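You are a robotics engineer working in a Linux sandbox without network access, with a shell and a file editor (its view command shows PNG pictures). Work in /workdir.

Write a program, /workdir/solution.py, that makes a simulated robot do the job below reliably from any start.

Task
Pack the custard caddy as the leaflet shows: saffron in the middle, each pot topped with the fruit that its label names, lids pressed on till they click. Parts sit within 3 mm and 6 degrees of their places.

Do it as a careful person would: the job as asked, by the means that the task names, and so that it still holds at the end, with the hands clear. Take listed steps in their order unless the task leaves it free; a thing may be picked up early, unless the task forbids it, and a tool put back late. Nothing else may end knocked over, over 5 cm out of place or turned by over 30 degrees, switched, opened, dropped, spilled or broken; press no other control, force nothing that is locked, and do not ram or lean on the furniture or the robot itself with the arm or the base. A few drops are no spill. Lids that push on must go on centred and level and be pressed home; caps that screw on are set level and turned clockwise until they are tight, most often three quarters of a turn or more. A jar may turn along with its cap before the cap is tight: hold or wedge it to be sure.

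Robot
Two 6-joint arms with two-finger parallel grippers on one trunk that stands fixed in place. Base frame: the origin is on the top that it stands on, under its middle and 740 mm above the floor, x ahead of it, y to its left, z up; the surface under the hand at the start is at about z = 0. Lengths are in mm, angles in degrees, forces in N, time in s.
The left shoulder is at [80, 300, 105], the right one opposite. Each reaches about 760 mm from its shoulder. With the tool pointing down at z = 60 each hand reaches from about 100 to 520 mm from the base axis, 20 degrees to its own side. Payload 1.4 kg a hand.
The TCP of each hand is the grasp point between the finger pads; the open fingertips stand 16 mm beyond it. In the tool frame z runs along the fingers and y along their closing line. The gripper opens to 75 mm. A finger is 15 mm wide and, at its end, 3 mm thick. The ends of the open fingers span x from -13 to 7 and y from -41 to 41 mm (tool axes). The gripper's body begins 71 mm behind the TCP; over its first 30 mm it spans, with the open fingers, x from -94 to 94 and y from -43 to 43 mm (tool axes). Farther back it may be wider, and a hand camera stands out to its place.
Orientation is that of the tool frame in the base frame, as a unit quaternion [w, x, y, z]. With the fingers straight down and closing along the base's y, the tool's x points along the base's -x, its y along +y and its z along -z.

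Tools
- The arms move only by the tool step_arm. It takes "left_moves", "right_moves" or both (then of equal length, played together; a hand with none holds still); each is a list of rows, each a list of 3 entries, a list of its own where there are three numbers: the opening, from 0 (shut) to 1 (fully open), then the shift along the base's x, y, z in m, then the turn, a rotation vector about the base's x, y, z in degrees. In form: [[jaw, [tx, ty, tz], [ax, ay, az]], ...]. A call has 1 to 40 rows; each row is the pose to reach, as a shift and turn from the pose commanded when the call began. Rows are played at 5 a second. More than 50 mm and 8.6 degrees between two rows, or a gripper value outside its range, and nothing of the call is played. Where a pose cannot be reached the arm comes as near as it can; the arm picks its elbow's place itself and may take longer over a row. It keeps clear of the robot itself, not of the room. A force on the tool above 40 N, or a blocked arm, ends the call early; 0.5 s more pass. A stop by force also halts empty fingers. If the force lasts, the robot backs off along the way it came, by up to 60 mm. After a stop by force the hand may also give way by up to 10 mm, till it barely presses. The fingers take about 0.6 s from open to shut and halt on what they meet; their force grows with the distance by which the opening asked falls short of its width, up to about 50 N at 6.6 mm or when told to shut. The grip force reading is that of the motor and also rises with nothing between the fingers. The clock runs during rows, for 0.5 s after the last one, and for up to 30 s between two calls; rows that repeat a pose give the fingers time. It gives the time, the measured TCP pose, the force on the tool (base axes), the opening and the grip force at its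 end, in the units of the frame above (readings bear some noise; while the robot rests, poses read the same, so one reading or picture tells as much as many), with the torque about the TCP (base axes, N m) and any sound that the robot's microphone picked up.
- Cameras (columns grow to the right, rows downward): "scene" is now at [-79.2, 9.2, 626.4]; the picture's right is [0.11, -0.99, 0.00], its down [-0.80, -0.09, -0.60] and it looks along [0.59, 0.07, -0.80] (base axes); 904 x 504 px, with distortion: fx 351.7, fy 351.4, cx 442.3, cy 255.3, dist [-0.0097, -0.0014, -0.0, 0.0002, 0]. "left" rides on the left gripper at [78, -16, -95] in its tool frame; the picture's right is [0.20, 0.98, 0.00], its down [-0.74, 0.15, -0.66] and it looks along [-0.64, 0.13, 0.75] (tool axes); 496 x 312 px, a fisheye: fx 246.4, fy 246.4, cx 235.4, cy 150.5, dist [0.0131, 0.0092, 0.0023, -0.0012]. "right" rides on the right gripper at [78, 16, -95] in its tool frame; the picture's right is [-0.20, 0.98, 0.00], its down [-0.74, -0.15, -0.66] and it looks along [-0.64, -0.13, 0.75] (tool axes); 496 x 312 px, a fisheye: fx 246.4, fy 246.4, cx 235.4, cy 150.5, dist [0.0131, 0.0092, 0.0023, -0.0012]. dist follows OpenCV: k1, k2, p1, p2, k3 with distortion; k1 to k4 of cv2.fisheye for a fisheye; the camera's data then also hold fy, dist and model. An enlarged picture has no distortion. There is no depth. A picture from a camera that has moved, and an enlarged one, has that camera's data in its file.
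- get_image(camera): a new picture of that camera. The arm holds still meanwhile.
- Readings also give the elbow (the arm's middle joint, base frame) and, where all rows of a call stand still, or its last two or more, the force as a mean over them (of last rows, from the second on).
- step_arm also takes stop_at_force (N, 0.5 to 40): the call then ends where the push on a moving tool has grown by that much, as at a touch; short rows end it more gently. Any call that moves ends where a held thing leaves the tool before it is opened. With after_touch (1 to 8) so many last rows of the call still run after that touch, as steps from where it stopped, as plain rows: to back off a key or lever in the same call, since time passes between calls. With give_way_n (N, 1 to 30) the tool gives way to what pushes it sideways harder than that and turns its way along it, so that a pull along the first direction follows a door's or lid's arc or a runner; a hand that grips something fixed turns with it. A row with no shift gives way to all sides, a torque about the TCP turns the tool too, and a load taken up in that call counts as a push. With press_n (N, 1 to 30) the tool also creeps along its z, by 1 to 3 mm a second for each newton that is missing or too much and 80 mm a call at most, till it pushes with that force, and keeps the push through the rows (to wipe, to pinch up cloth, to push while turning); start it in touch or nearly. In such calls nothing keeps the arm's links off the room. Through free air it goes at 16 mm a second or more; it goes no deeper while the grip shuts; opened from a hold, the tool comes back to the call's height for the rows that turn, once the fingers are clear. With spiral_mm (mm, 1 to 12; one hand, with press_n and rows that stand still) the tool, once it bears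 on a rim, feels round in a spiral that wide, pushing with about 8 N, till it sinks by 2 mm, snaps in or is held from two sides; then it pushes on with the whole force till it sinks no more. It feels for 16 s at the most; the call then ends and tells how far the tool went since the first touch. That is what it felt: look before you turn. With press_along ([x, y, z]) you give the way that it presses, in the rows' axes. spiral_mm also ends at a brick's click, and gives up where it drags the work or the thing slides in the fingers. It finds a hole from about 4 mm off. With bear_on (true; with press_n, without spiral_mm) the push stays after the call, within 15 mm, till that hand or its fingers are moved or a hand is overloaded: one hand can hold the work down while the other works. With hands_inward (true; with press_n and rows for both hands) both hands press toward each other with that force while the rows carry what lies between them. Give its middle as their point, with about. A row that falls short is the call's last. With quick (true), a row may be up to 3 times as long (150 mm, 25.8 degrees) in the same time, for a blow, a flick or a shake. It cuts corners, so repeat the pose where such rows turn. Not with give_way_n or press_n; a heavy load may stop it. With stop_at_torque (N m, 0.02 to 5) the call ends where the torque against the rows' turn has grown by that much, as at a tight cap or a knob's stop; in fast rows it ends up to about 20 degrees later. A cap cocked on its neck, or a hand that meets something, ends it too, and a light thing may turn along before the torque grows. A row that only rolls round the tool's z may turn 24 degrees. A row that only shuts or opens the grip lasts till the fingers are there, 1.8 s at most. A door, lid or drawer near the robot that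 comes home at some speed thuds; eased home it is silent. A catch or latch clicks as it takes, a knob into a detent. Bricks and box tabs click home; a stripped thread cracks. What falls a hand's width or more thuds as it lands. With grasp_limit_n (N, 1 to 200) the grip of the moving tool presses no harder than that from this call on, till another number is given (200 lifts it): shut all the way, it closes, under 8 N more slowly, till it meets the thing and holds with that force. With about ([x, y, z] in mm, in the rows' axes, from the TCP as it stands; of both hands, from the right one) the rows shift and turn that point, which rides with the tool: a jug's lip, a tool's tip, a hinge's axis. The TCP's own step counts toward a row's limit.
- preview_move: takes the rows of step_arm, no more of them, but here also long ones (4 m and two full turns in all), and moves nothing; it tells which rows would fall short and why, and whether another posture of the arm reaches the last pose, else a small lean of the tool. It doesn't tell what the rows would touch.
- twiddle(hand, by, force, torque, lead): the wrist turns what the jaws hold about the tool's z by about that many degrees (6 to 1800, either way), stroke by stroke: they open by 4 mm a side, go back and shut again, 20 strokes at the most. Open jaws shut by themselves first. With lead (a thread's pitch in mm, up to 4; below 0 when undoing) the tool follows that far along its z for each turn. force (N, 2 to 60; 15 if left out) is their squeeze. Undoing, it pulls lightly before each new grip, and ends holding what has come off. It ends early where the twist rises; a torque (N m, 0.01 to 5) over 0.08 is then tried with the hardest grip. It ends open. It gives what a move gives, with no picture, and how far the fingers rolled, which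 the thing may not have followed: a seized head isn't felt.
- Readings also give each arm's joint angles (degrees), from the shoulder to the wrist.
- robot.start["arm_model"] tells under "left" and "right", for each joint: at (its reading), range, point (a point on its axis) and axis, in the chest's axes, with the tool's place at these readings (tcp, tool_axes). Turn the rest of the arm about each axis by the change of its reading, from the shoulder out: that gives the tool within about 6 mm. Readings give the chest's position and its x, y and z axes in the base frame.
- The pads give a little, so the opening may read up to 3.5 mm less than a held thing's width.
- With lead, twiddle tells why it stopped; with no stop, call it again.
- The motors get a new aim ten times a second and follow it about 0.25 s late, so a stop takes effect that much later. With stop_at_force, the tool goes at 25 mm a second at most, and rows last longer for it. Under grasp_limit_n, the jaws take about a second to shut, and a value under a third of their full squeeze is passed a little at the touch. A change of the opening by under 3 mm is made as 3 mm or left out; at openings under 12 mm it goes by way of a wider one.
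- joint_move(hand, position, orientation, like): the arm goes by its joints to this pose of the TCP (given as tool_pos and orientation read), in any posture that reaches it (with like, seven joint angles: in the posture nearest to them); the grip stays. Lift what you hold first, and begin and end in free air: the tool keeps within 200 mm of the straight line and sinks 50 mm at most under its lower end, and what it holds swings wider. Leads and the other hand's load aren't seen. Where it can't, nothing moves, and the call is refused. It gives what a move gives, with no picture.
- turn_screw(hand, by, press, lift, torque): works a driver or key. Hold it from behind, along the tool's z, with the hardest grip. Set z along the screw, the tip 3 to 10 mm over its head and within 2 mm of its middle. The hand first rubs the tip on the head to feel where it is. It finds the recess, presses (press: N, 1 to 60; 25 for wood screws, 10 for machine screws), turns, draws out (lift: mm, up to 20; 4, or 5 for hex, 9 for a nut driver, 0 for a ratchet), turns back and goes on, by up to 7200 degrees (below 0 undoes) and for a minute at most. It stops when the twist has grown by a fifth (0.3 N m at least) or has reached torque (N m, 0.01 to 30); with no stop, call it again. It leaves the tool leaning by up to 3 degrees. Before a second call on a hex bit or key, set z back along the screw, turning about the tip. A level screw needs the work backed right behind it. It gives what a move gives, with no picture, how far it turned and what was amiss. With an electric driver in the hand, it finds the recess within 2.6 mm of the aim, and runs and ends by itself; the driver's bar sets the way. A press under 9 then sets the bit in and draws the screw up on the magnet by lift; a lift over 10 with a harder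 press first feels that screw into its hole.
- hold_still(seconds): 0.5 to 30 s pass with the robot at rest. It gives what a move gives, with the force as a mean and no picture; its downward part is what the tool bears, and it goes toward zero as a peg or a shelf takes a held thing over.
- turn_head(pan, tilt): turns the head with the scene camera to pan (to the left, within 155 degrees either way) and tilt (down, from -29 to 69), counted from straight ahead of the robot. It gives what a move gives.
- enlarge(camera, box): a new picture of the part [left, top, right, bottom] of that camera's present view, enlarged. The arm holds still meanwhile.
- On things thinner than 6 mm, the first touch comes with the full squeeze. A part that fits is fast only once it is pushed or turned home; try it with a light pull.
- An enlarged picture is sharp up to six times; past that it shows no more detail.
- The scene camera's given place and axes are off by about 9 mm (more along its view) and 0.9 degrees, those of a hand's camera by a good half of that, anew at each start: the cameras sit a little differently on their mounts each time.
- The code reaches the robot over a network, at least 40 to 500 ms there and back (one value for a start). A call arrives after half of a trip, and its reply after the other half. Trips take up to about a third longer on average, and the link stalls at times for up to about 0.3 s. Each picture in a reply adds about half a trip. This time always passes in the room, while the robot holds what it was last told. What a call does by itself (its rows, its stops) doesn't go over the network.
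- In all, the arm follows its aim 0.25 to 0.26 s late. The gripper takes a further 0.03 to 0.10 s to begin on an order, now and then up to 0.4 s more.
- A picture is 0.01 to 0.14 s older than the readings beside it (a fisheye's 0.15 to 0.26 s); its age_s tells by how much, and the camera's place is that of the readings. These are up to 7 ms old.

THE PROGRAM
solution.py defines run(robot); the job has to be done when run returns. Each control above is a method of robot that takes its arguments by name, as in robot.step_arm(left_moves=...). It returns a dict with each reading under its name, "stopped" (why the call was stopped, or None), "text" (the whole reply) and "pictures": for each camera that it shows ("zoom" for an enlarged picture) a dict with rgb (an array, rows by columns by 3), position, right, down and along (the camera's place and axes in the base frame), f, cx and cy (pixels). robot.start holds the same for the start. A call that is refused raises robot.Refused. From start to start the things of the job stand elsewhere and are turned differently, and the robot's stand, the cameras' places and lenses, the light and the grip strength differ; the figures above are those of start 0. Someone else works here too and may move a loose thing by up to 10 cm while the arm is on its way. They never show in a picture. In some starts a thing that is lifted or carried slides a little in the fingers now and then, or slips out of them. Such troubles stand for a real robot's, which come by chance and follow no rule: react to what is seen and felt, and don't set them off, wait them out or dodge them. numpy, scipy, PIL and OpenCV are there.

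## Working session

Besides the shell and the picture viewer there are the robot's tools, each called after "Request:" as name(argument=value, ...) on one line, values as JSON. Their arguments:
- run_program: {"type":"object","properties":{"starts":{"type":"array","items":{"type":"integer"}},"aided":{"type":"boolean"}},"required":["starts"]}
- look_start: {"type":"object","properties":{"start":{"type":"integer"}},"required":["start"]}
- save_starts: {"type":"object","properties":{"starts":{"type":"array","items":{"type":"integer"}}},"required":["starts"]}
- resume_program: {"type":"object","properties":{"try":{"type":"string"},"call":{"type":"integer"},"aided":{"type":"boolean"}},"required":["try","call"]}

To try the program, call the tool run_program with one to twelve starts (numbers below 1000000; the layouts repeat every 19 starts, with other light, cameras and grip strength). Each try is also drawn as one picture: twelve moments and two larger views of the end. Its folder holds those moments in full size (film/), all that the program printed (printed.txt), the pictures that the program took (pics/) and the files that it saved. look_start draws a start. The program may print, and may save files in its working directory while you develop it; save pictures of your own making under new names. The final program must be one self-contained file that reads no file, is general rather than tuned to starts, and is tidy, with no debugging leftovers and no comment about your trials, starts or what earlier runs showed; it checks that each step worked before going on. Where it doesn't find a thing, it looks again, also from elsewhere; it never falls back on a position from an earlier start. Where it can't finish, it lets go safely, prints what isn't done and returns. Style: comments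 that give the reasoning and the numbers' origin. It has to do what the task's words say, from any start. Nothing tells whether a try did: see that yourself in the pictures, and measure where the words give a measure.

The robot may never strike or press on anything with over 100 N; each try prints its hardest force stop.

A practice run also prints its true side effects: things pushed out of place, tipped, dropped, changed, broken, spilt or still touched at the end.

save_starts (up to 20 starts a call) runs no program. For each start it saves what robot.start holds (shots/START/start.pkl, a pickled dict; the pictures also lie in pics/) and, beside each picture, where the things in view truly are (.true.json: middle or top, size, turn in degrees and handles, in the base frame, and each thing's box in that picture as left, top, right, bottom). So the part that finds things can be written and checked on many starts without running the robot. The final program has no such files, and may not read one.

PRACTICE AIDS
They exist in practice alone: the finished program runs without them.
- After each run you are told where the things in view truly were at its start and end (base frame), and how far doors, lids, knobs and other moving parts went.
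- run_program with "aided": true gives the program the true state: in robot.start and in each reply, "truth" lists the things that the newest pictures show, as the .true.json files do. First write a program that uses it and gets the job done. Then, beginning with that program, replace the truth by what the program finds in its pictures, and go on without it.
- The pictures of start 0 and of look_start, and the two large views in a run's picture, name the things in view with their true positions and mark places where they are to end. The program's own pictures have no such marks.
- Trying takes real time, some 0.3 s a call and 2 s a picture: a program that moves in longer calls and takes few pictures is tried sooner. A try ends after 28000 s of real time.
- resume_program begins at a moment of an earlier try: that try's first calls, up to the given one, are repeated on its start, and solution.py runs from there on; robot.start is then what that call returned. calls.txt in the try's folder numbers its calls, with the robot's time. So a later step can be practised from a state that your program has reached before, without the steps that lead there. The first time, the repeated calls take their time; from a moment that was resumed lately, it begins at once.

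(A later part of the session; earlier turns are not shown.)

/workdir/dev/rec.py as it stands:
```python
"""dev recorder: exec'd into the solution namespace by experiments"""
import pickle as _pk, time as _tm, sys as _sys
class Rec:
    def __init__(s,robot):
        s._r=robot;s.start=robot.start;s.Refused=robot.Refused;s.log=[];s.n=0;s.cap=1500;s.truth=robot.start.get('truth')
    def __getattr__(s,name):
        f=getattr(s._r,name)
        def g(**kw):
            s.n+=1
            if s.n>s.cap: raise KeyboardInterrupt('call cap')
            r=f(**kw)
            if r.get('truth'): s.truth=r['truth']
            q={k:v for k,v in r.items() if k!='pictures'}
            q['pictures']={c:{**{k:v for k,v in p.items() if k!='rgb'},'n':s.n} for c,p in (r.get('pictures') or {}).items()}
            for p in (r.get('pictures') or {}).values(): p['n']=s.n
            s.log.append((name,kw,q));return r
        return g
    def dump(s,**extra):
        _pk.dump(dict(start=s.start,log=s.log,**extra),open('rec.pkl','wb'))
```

```bash
cd /workdir && ls && wc -l src/* && cat build.sh build_final.sh
```

```text
__pycache__
build.sh
build_final.sh
dev
montage.py
pics
runs
shots
solution.py
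src
start0
tmp
    10 src/00_head.py
    99 src/10_geometry.py
   136 src/20_kinematics.py
   314 src/30_edges.py
    77 src/35_solids.py
   250 src/40_shapes.py
   212 src/50_robot.py
    98 src/60_room.py
   278 src/70_survey.py
   193 src/80_plan.py
   655 src/90_job.py
  2322 total
#!/bin/bash
# ./build.sh [extra files]: solution.py = src/*.py + extras ; also dev/sol.py (no extras) for offline use
cd /workdir; cat src/*.py > dev/sol.py; cat dev/sol.py dev/rec.py "$@" > solution.py; python3 -m py_compile solution.py
#!/bin/bash
# solution.py = src/*.py without the log lines
cd /workdir; cat src/*.py > dev/sol.py
python3 - <<'PY'
import re
s=open('/workdir/dev/sol.py').read()
s=s.replace('def log(*a):\n    pass\n\n\n','')
s=re.sub(r'(?m)^ *log\(.*\n','',s)
open('/workdir/solution.py','w').write(s)
print(len(s.splitlines()),'lines; longest',max(map(len,s.splitlines())))
PY
python3 -m py_compile solution.py
```

```bash
cd /workdir && cat src/90_job.py
```

```text
# ---------------------------------------------------------------------------
# The job.
# ---------------------------------------------------------------------------

FRUITS = {"apple": APPLE, "banana": BANANA, "strawberry": STRAWBERRY, "grape": GRAPE}
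# The leaflet draws the apple's skin and the strawberry's tip toward the caddy's +y.
TURNED_AS_DRAWN = (APPLE, STRAWBERRY)
NEEDED = {TIN: 1, POT: 4, LID: 4, **{fruit: 1 for fruit in FRUITS.values()}}
# The leaflet's steps, in its order.
STAGES = [[(TIN, "middle")], [(POT, well) for well in WELLS],
          [(FRUITS[well], well) for well in WELLS], [(LID, well) for well in WELLS]]
# The robot itself ends a call at 40 N.
PRESS_FORCES = (12, 17, 21, 24, 27, 30, 33, 36)


def log(*a):
    pass


class Load:
    """A thing in the fingers. `grasp` is its pose in the tool's frame, `taken` that at the grip."""

    def __init__(self, thing, hold, grasp, opening):
        self.thing, self.hold, self.grasp, self.taken, self.opening = thing, hold, grasp, grasp, opening


class Job:
    def __init__(self, robot):
        self.robot, self.head = robot, None
        self.arms = [Arm(robot, "left"), Arm(robot, "right")]
        self.caddy, self.fixed, self.loose, self.packed = None, ROBOT_PARTS, [], {}
        self.bumps, self.silent, self.handled = [], set(), None
        # A picture with nothing usable in it shows up as a failed computation.
        self.troubles = (Trouble, robot.Refused, ValueError, cv2.error)

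    # --- what is where ---

    def around(self, *without):
        things = self.fixed + self.loose + [self.caddy] + list(self.packed.values())
        return [t for t in things if t is not None and t not in without]

    @property
    def boards(self):
        return [t for t in self.fixed if t.shape is Board]

    def caddy_shape(self):
        return Caddy([well for part, well in self.packed if part in (TIN, POT)])

    def seat(self, part, well):
        return self.caddy.pose @ seat_in_caddy(part, well)

    def over_caddy(self, thing):
        return Caddy.solid.beside(self.caddy.own(thing.middle)) < 1

    def move_caddy(self, T):
        for thing in filter(self.over_caddy, self.loose):
            thing.pose = T @ inv(self.caddy.pose) @ thing.pose
        self.caddy = Thing(Caddy, T)
        for (part, well), thing in self.packed.items():
            thing.pose = self.seat(part, well)

    def hide_packed(self, view):
        for thing in self.packed.values():
            view.hide(place_of(thing.pose, thing.shape.hull.cloud), 1.5)
        return view

    def missing(self, part):
        return NEEDED.get(part, 1) - sum(thing.shape is part for thing in self.around())

    def sweep(self, view, margin):
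        """Adds the missing parts that a top view shows beside the known things."""
        for thing in self.around(*ROBOT_PARTS, *self.boards):
            view.hide(thing.cloud, margin)
        self.loose += find_large(POT, self.missing(POT), view, custard_map(view), self.boards)
        self.loose += find_small(list(filter(self.missing, (TIN, *FRUITS.values(), LEMON))), view, self.boards)
        self.loose += find_large(LID, self.missing(LID), view, lid_map(view), self.boards)

    def survey(self):
        """Finds everything anew with the scene camera; only what is known to lie on the caddy is kept."""
        self.head = self.head or Head(self.robot)
        tiles = self.head.tiles()
        self.move_caddy(self.head.find_caddy(tiles, self.caddy_shape(), [self.caddy.pose] if self.caddy else []))
        view = self.head.overview(tiles)
        leaflet = find_leaflet(view, self.caddy.pose)
        for thing in leaflet:
            view.hide(thing.cloud, 6)
        self.fixed = ROBOT_PARTS + leaflet + find_boards(view)
        self.loose = list(filter(self.over_caddy, self.loose))
        self.sweep(view, 2)
        # Of two things that touch in the picture, the second shows once the first is known.
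        if any(map(self.missing, NEEDED)):
            self.sweep(view, 2)
        log("survey", self)

    def scan(self, arm, place, radius, distances, earlier=(), sought=None):
        """A View of a place from above, in which the known things hide what is behind them."""
        self.look_down_on(arm, place, distances, earlier)
        if Caddy.solid.beside(self.caddy.own(place)) < 30:
            self.follow_caddy(arm)
        wide, view = arm.look(place + ring(300, 0)), arm.look(place + ring(radius, 0))
        wide.hide(self.caddy.cloud)
        view.plain, view.white, view.screens = False, wide.white, self.around(*self.fixed, sought)
        return view

    def hunt(self, part, view, place, radius, count):
        return hunt(part, view, place, radius, self.boards + [self.caddy] + list(self.packed.values()), count)

    def pinpoint(self, thing):
        """Measures a find from two sides, however it may lie. A false one doesn't fit both views in one place."""
        part, arm, views, pairs = thing.shape, self.arms[int(thing.middle[1] < 0)], [], []
        for _ in range(2):
            views.append(self.scan(arm, thing.middle, 70, [220, 260], views, thing))
        for view, other in (views, views[::-1]):
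            as_found = fit(part, thing.pose, view, part.leeway(thing.pose, 5, 10), tries=3)
            for first in [as_found] + self.hunt(part, view, thing.middle, 18, 150)[:25]:
                # The other view mostly tells how far away it is.
                second = fit(part, first.pose, other, part.leeway(first.pose, (1.5, 1.5, 5), 5, view.camera[:3, :3]))
                pairs.append((np.sqrt(merit(view, part, first) * merit(other, part, second)), second.pose))
        value, T = max(pairs, key=lambda pair: pair[0])
        log("pinpoint", views, thing, value, T)
        thing.pose = T
        if value < 0.3:
            self.loose.remove(thing)

    def pinpoint_new(self, known):
        for thing in [t for t in self.loose if t.shape in NEEDED]:
            if not any(other.shape is thing.shape and norm(other.middle - thing.middle) < 12 for other in known):
                self.pinpoint(thing)

    def search(self):
        """Seeks what is missing with the hands' cameras: where it was last, on the caddy, then all over the table."""
        places = [self.handled.middle] * bool(self.handled) + [self.caddy.middle + side * Y for side in (-20, 20)]
        places += [np.array([x, y, 0]) for y, x in zip(*grid([-90, -290, -490, 90, 290, 490], [230, 450]))]
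        for k, place in enumerate(places):
            if not any(map(self.missing, NEEDED)):
                break
            arm = self.arms[int(place[1] < self.caddy.middle[1])]
            view, known = self.scan(arm, place * [1, 1, 0] + 30 * UP, 160, [300, 340]), list(self.loose)
            self.sweep(top_view([view]), 8)
            log("search", self, view)
            self.pinpoint_new(known)
            for part in filter(self.missing, NEEDED):
                tried = []
                for found in self.hunt(part, view, place, 130, 1200 if part is LID else 400):
                    thing = Thing(part, found.pose)
                    if len(tried) == 3 or merit(view, part, found) < 0.2 or not self.missing(part):
                        break
                    if all(norm(thing.middle - middle) > 25 for middle in tried):
                        log("fallen", view, thing, found, place)
                        tried.append(thing.middle)
                        self.loose.append(thing)
                        self.pinpoint(thing)

    def sight_caddy(self, arm, shift, turn, tries=2):
        """The caddy as this arm's camera sees it now, past what is packed and what is held."""
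        T = self.caddy.pose
        view = self.hide_packed(arm.look(place_of(T, block((-110, -115, CADDY_TOP), (110, 110, CADDY_TOP + 0.1), 30))))
        for thing in self.loose:
            view.hide(place_of(thing.pose, thing.shape.hull.cloud), 1.5)
        # Before its calibration an arm can be 45 mm out.
        for guesses in (T, shifted(T, np.vstack([ring(8 + 2 * shift, 0, 6), ring(12 + 4 * shift, 0, 10)]))):
            found = fit(self.caddy_shape(), guesses, view, freedom(shift, turn, lever=view.eye - T[:3, 3]), tries)
            log("caddy", view, self.caddy_shape(), found, T)
            if found.score > 0.45:
                return found.pose
        raise Trouble("the caddy isn't where it was")

    def follow_caddy(self, arm):
        """Takes the caddy to be where the hand sees it, so that the arm's own errors cancel."""
        self.move_caddy(self.sight_caddy(arm, 2, 0.6))

    def calibrate(self, arm):
        """Finds the camera's place from the fingers, and the arm's errors from eight views of the caddy."""
        view = arm.look(place_of(arm.tool, finger_points(arm.opening)[:72]))
        view.camera, view.hidden = np.eye(4), 0 * view.hidden
        guess = inv(arm.model.mount)
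        fingers = fit(Fingers(arm.opening), guess, view, freedom(6, 0.5, lever=-guess[:3, 3]), tries=4)
        sightings = []
        while len(sightings) < 8:
            tools = outlooks(arm.model, self.caddy.middle, [240, 320], self.around(), 39)
            tools = tools[tools[:, 2, 3] > 130]
            joints = arm.model.joints_for(tools)
            # Each view is as unlike the earlier ones as can be; the inner joints count for more.
            novelty = [norm((joints - q) * [2, 1.5, 1.5, 1, 1, 0.5]) for q, _ in sightings]
            self.travel(arm, tools[np.argmax(np.min(novelty, 0) if novelty else arm.model.slack(tools))])
            seen = self.sight_caddy(arm, *((8, 3, 4) if len(sightings) < 2 else (3, 0.8)))
            sightings.append((arm.q, self.caddy.pose @ inv(seen) @ arm.camera))
            arm.model = arm.model.calibrated(sightings, fingers if fingers.score > 0.5 else None)
        arm.calibrated = True
        log("calibrated", arm, fingers, sightings)

    # --- getting about ---

    def check(self, arm, went_through):
        """After a move: the load is still there, and nothing stopped the arm."""
        load = arm.load
        if load:
            load.thing.pose = arm.tool @ load.grasp
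            if arm.opening < load.opening - 6 or (arm.lost_hold and not went_through):
                # Fingers that haven't shut may still cradle it, so they go on as if they held it.
                load.opening = arm.opening
                if arm.opening < 3:
                    arm.load = None
                    self.loose.remove(load.thing)
                log("slip", arm, load)
                raise Trouble("the %s slipped in the fingers" % load.thing.shape.name)
        if not went_through:
            raise Trouble("the %s arm was stopped: %s" % (arm.side, arm.reply["stopped"] or "something is in its way"))

    def go(self, arm, joints):
        points, held = hand_points(max(arm.jaw, arm.opening), arm.model.mount), arm.load and arm.load.thing
        if held:
            points = np.vstack([points, place_of(arm.load.grasp, held.shape.solid.cloud)])
        path = way_between(arm.model, arm.q, joints, points, self.around(held))
        if path is None:
            raise Trouble("the %s arm finds no free way" % arm.side)
        self.check(arm, arm.follow(path, CARRY_PACE if held else FREE_PACE))

    def travel(self, arm, tool):
        for other in self.arms:
            if other is not arm:
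                self.park(other)
        self.go(arm, arm.model.joints_for(tool))

    def park(self, arm):
        if abs(arm.q - REST[arm.side]).max() > 4 * DEG:
            self.go(arm, REST[arm.side])

    # --- measuring parts with a hand's camera ---

    def look_at(self, arm, thing, margin):
        """A close View. The hand's shadow spoils the hues, so any change of colour counts as an edge."""
        view = arm.look(thing.middle + BALL * (norm(thing.shape.solid.half[1:]) + margin))
        view.plain, view.screens = False, [self.caddy] * (thing.pose[2, 3] < CADDY_TOP + 30)
        return view

    def inspect(self, arm, thing, wide, any_way_round=True):
        """Measures a loose thing, searching more widely if it has to. Its height is known the better over the caddy."""
        part, (height, doubt) = thing.shape, (0.5, 0.03) if self.over_caddy(thing) else (2.0, None)
        view = self.look_at(arm, thing, 22 if wide else 8)
        guesses = thing.pose[None]
        if wide and any_way_round and not self.over_caddy(thing):
            rests = part.rests[:1] if part.spins and tilt_of(thing.pose) < 45 * DEG else part.rests
            guesses = np.concatenate([guesses, resting_guesses(part, view, thing.middle, self.boards, rests)])
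            view.plain = True
        shift, turn = (4, 8) if wide else (1.5, 3)
        fits = [fit(part, T, view, part.lying_leeway(T, shift, turn, height), 2, doubt) for T in guesses]
        found = max(fits, key=lambda f: f.score * f.shown + (leafiness(view, f.pose) if part is STRAWBERRY else 0))
        log("inspect", view, part, found, thing.pose)
        if found.is_real(view) and (wide or found.score > 0.45):
            thing.pose = found.pose
        elif not wide:
            self.inspect(arm, thing, True, False)
        else:
            self.loose.remove(thing)
            raise Trouble("the %s isn't where it was" % part.name)

    def check_grasp(self, arm):
        """Measures how the held part sits in the fingers: as it did before, unless it is seen to have slid."""
        load, part = arm.load, arm.load.thing.shape
        view = self.look_at(arm, load.thing, 7)
        guess, axes = arm.tool @ load.taken, arm.tool[:3, :3]
        shape = part
        if part in (BANANA, LID):
            shape = Squeezed(part, load.taken[1, :3], min((arm.opening + 0.5) / load.hold.width, 1))
        found = fit(shape, guess, view, part.leeway(guess, (0.7, 0.7, 0.7), (1, 2.5, 1.5), axes), tries=2)
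        slid = fit(shape, guess, view, part.leeway(guess, (3, 1.5, 5), (2, 8, 4), axes), tries=4)
        log("slid", found.score, slid.score)
        if slid.score > found.score + 0.1 and slid.is_real(view):
            found, load.taken = slid, inv(arm.tool) @ slid.pose
        log("in hand", view, part, found, guess, shape)
        if not found.is_real(view):
            raise Trouble("the %s doesn't sit in the fingers as it should" % part.name)
        load.thing.pose, load.grasp = found.pose, inv(arm.tool) @ found.pose

    def home_in(self, arm, look, wanted, within):
        """Corrects until a picture from that very place agrees as well; false if the hand is blocked."""
        for _ in range(4):
            if not arm.settle(wanted(), within):
                return False
            look()
            if arm.miss(wanted()) < 1.3 * within:
                break
        return True

    # --- taking a part ---

    def plan(self, thing, well):
        """The first hold that can be made to work, keeping off places where the fingers were stopped if it can."""
        part = thing.shape
        for bumps in [self.bumps] + [[]] * bool(self.bumps):
            for hold in HOLDS[part]:
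< truncated lines 295-349 >
... FINGERTIP))) for side in (-1, 1)]
            # Drawn together, fingers that were pushed against something come free without carrying it off.
            arm.set_jaw(hold.width + 3, grasp_limit_n=6)
            raise Trouble("something is in the fingers' way at the %s" % part.name)
        log("before grip", arm, tool(), thing)
        self.grip(arm, thing, hold)
        self.check(arm, arm.rise(LIFT))
        self.check_grasp(arm)
        self.bumps = []

    # --- leaving it ---

    def leaving_pose(self, arm, goal):
        T = way_to_leave(arm.model, arm.load, goal, self.around(arm.load.thing))
        if T is None:
            raise Trouble("the %s can't be put there from this grip" % arm.load.thing.shape.name)
        return T

    def let_go(self, arm):
        """Fingers that can't open freely are wedged, and would carry the work off: they try higher up."""
        load = arm.load
        for _ in range(3):
            arm.set_jaw(max(load.opening, load.hold.width) + load.hold.play)
            log("opened", arm.opening - arm.jaw)
            if arm.opening > arm.jaw - 1.2:
                break
            arm.set_jaw(load.hold.shut)
            arm.rise(4)
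        else:
            arm.set_jaw(load.hold.width + 2)
        arm.load = None

    def set_down(self, arm, goal):
        load, T = arm.load, self.leaving_pose(arm, goal)
        self.travel(arm, shifted(T, 25 * UP) @ inv(load.grasp))
        # If it meets the table early and slides in the fingers, it is down all the same.
        arm.glide(T @ inv(load.grasp))
        self.let_go(arm)
        load.thing.pose = goal.pose if load.thing.shape.spins or tilt_of(inv(goal.pose) @ T) > DEG else T
        self.check(arm, arm.rise(LIFT))

    def release_height(self, load, seat):
        """The least at which the opened fingers miss the pot even if the hand sinks by 2.5 mm.

        A round fruit that fell even that far would roll, so it is always let go at its lowest.
        """
        heights = load.hold.drop + np.arange(0, 8, 0.5)
        tools = shifted(seat, (heights - 2.5)[:, None] * UP) @ inv(load.grasp)
        clear = clearance(tools, finger_points(load.hold.width + load.hold.play), self.packed.values()) > 1
        return heights[0 if load.thing.shape.rolls else np.argmax(clear) if clear.any() else -1]

    def lay_fruit(self, arm, well, seat):
        """Nothing guides a fruit. It is measured as it lies between the opened fingers, and shifted if need be."""
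        fruit, hold = arm.load.thing, arm.load.hold

        def tool():
            # The apple's weight lies toward its skin, and as it lands it slides that way by an eighth of its fall.
            return self.caddy.pose @ seat @ pose(p=drop * (UP - Y / 8 * (fruit.shape is APPLE))) @ inv(arm.load.grasp)

        for tries_left in (3, 2, 1, 0):
            drop = self.release_height(arm.load, self.caddy.pose @ seat)
            self.check(arm, arm.glide(shifted(tool(), UP)))
            self.check(arm, self.home_in(arm, lambda: self.follow_caddy(arm), tool, 0.9))
            log("down", arm, tool(), drop)
            self.let_go(arm)
            beside = self.misplacement(arm, fruit, well)[0]
            # To hold again, the tips have to reach about to the middle; past the middle of a round fruit.
            above_middle = place_of(arm.tool, FINGERTIP * UP)[2] - fruit.middle[2]
            if not (1.9 < beside < 5 and above_middle < (-1 if fruit.shape.rolls else 2) and tries_left):
                return
            self.grip(arm, fruit, hold)

    def insert(self, arm, well, any_spin):
        """Brings the load over its seat, aims from two heights, lowers it and lets go."""
        load, part = arm.load, arm.load.thing.shape
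        seat = inv(self.caddy.pose) @ self.leaving_pose(arm, Goal(self.seat(part, well), any_spin, True))
        # How far above its seat the part first meets something. A lid has to pass over the fruit, too.
        entry = {TIN: WELL_DEPTH, POT: WELL_DEPTH, LID: RIM - SHOULDER}.get(part, RIM - CUSTARD_TOP)
        hover = entry + (34 if part is LID else 15)

        def tool(height):
            return shifted(self.caddy.pose @ seat, height * UP) @ inv(load.grasp)

        def aim():
            self.check_grasp(arm)
            self.follow_caddy(arm)
            self.leaving_pose(arm, Goal(self.caddy.pose @ seat, False, True))

        self.travel(arm, tool(hover))
        for _ in range(3):
            aim()
            self.check(arm, arm.glide(tool(entry + 4)))
            aim()
            if part in FRUITS.values():
                self.lay_fruit(arm, well, seat)
                break
            self.check(arm, arm.settle(tool(entry + 3), 1.0))
            log("above", arm, tool(entry + 3), "")
            self.check(arm, arm.glide(tool(load.hold.drop)))
            log("down", arm, tool(load.hold.drop), "")
            if arm.tool[2, 3] < tool(min(entry - 2, 5))[2, 3]:
                self.let_go(arm)
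                break
            self.check(arm, arm.rise(entry + 10))
        else:
            raise Trouble("the %s won't go in" % part.name)
        self.check(arm, arm.rise(LIFT))

    def look_down_on(self, arm, point, distances, earlier=()):
        """Takes the hand to where it sees a point from as high above as it can, 35 degrees off any earlier views."""
        tools = outlooks(arm.model, point, distances, self.around(), 20, 20 * DEG)
        if len(tools):
            sights = unit((tools @ arm.model.mount)[:, :3, 3] - point)
            worth = np.arcsin(sights[:, 2]) - 0.15 * norm(step_between(arm.tool, tools)[:, 3:])
            for view in earlier:
                worth += 3 * np.minimum(norm(sights - unit(view.eye - point)), 35 * DEG)
            self.travel(arm, tools[np.argmax(worth)])

    def misplacement(self, arm, thing, well):
        """How far a part that was just left lies beside its seat and above it, and its tilt; infinite if unseen."""
        part = thing.shape
        self.follow_caddy(arm)
        seat = self.seat(part, well)
        guess = thing.pose = standing(*seat[:3, 3], yaw_of(thing.pose))
        view = self.look_at(arm, thing, 12)
        if part in FRUITS.values():
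            # It lies at a known height, which tells its distance better than its size does.
            found = fit(part, guess, view, part.leeway(guess, (2, 2, 0.3), (1, 1, 12)), tries=4, doubt=0.03)
        else:
            found = fit(part, guess, view, part.leeway(guess, (0.6, 0.6, 1.5), 0.7), tries=3)
        astray = fit(part, guess, view, part.leeway(guess, 3.5, 7), tries=5)
        log("slid", found.score, astray.score)
        found = astray if astray.score > found.score + 0.1 else found
        log("placed", view, part, found, guess)
        if not found.is_real(view):
            return np.full(3, np.inf)
        thing.pose = found.pose
        offset = thing.middle - place_of(seat, part.solid.middle)
        return norm(offset[:2]), offset[2], tilt_of(inv(seat) @ found.pose)

    def press(self, arm, lid):
        """Presses a lid with the shut fingers' tips on the middle of its top; true if it has clicked."""
        axes = tool_axes(*grid(HEADINGS * DEG, np.arange(-30, 46, 7.5) * DEG))
        # A leaning finger touches with the lower corner of its tip.
        corner = np.where(axes[:, 2, :1] < -0.05, 6, np.where(axes[:, 2, :1] > 0.05, -7, 0)) * X + FINGERTIP * UP
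        tools = pose(axes, place_of(lid.pose, 2 * LID.solid.middle) - (axes @ corner[..., None])[..., 0])
        cost = effort(arm.model, tools, 0, self.around(lid), strict=False)
        tool = tools[np.argmin(cost + norm(step_between(arm.tool, tools)[:, 3:]))]
        self.travel(arm, shifted(tool, 14 * UP))
        arm.set_jaw(0, grasp_limit_n=10)
        arm.settle(shifted(tool, 5 * UP), 1.5)
        self.check(arm, arm.glide(tool))
        log("above", arm, tool, "")
        arm.press(PRESS_FORCES)
        log("pressed", arm.clicked, arm.reply["stopped"] or "")
        self.check(arm, arm.rise(LIFT + 15))
        return any(a.clicked for a in self.arms)

    def finish(self, arm, thing, well, attempt):
        """Checks a part that was left at its seat, and presses it if it's a lid. Is it home? None if unseen."""
        part, allowed = thing.shape, 3.0
        if part in FRUITS.values():
            # Of the 3 mm allowed, the error in measuring is kept back; the other parts' seats centre them.
            allowed = min(2.1 + 0.15 * attempt, 2.7)
            self.look_down_on(arm, place_of(self.seat(part, well), part.solid.middle), [170, 200])
        if part is LID and any(a.clicked for a in self.arms):
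            # It has caught as it was set on, so it needs no look, only the press.
            thing.pose = self.seat(part, well)
        else:
            beside, above, tilt = self.misplacement(arm, thing, well)
            if tilt > 5 * DEG or above > 4 or beside > allowed:
                return None if beside == np.inf else False
        if part is not LID or self.press(arm, thing) or self.press(arm, thing):
            self.silent.discard(well)
            return True
        # A lid that stays silent is set on anew once; after that it is left, and reported at the end.
        again = well in self.silent
        self.silent.add(well)
        return again

    def pack(self, part, well):
        """Brings a part to its seat; false if none of its kind can be gripped as things stand."""
        home = None
        for attempt in range(8):
            things = [t for t in self.loose if t.shape is part]
            choices = [(self.plan(t, well), t) for t in list(filter(self.over_caddy, things)) or things]
            if not choices:
                raise Trouble("no %s is in sight" % part.name)
            move, thing = min(choices, key=lambda c: c[0].cost)
            self.handled = thing
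            if move.cost == np.inf:
                return False
            log("plan", part, well, move, thing)
            move = self.approach(thing, well, move)
            if move.cost == np.inf:
                continue
            # Seen from this side, a part may turn out to be at its seat already.
            if home is None and norm(thing.pose[:3, 3] - self.seat(part, well)[:3, 3]) < 5:
                home = self.finish(move.arm, thing, well, attempt)
            if not home:
                self.take(thing, move)
                if not move.goal.final:
                    self.set_down(move.arm, move.goal)
                    continue
                self.insert(move.arm, well, move.goal.any_spin)
                home = self.finish(move.arm, thing, well, attempt)
            if home:
                self.loose.remove(thing)
                self.packed[part, well] = thing
                self.move_caddy(self.caddy.pose)
                for arm in self.arms:
                    arm.clicked = False
                return True
        raise Trouble("the %s doesn't come to sit right" % part.name)

    def stages(self):
        """What is left to do, stage by stage."""
        stages = [[step for step in stage if step not in self.packed] for stage in STAGES]
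        return [stage for stage in stages if stage]

    def put_aside(self, arm):
        """Sets the load down on the nearest free spot that works, upright or else as it is held."""
        thing = arm.load.thing
        rests, R = thing.shape.rests, thing.pose[:3, :3]
        levelled = least_turn(R @ rests[np.argmax(rests[:, 2] @ R[2]), 2], UP) @ R
        for attitude, any_spin in ((UPRIGHT, True), (levelled, False)):
            for spot in free_spots(self.around(thing), thing.middle):
                try:
                    return self.set_down(arm, Goal(resting(thing.shape, attitude, spot), any_spin))
                except Trouble:
                    if not arm.load:
                        raise
        self.lower_in_place(arm)

    def lower_in_place(self, arm):
        thing = arm.load.thing
        thing.pose = shifted(thing.pose, lift_needed(thing.shape, thing.pose, self.boards + [self.caddy]) * UP)
        arm.glide(thing.pose @ inv(arm.load.grasp), stop_at_force=8)
        self.let_go(arm)
        arm.rise(2 * LIFT)

    def withdraw(self, arm):
        """Takes a hand up clear of all things, and out of the way once it has set down what it holds."""
        if abs(arm.q - REST[arm.side]).max() > 4 * DEG:
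            arm.rise(max(130 - arm.tool[2, 3], 0) + 1)
        if arm.load:
            self.check(arm, True)
            self.put_aside(arm)
        self.park(arm)

    def clear_hands(self):
        for arm in self.arms:
            self.withdraw(arm)

    def pack_all(self):
        """Within a stage the wells farthest from the arm that usually serves come first, to save reaching over."""
        while self.stages():
            stage = self.stages()[0]
            foot = FOOT["left" if stage[0][0] is POT else "right"]
            stage.sort(key=lambda step: -norm((self.seat(*step)[:3, 3] - foot)[:2]))
            if not any(self.pack(*step) for step in stage):
                raise Trouble("the %s can't be gripped" % stage[0][0].name)

    def work(self):
        """Starts afresh from a new survey after any trouble, for as long as that brings the job on."""
        fruitless = 0
        while fruitless < 6:
            done = len(self.packed)
            try:
                self.clear_hands()
                # Nothing is taken for granted about the thing that gave the trouble.
                known = self.loose = [thing for thing in self.loose if thing is not self.handled]
                self.survey()
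                for arm in self.arms:
                    if not arm.calibrated:
                        self.calibrate(arm)
                self.pinpoint_new(known if self.handled else self.loose)
                self.search()
                self.pack_all()
                self.clear_hands()
                return
            except self.troubles as trouble:
                log("TROUBLE", trouble)
                print("Starting afresh: %s." % trouble)
                fruitless = 0 if len(self.packed) > done else fruitless + 1
        self.give_up()

    def give_up(self):
        """Leaves nothing in the hands, and the hands out of the way if they can get there."""
        for arm in self.arms:
            for step in (self.put_aside, self.lower_in_place, self.withdraw):
                try:
                    if arm.load or step == self.withdraw:
                        step(arm)
                except self.troubles as trouble:
                    print("While giving up: %s." % trouble)

    def report(self):
        left = ["the %s at the %s well" % (part.name, well) for stage in self.stages() for part, well in stage]
        left += ["the click of the %s pot's lid" % well for well in sorted(self.silent)]
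        print("Not done: %s." % ", ".join(left) if left else "The caddy is packed.")


def run(robot):
    job = Job(robot)
    job.work()
    job.report()
```

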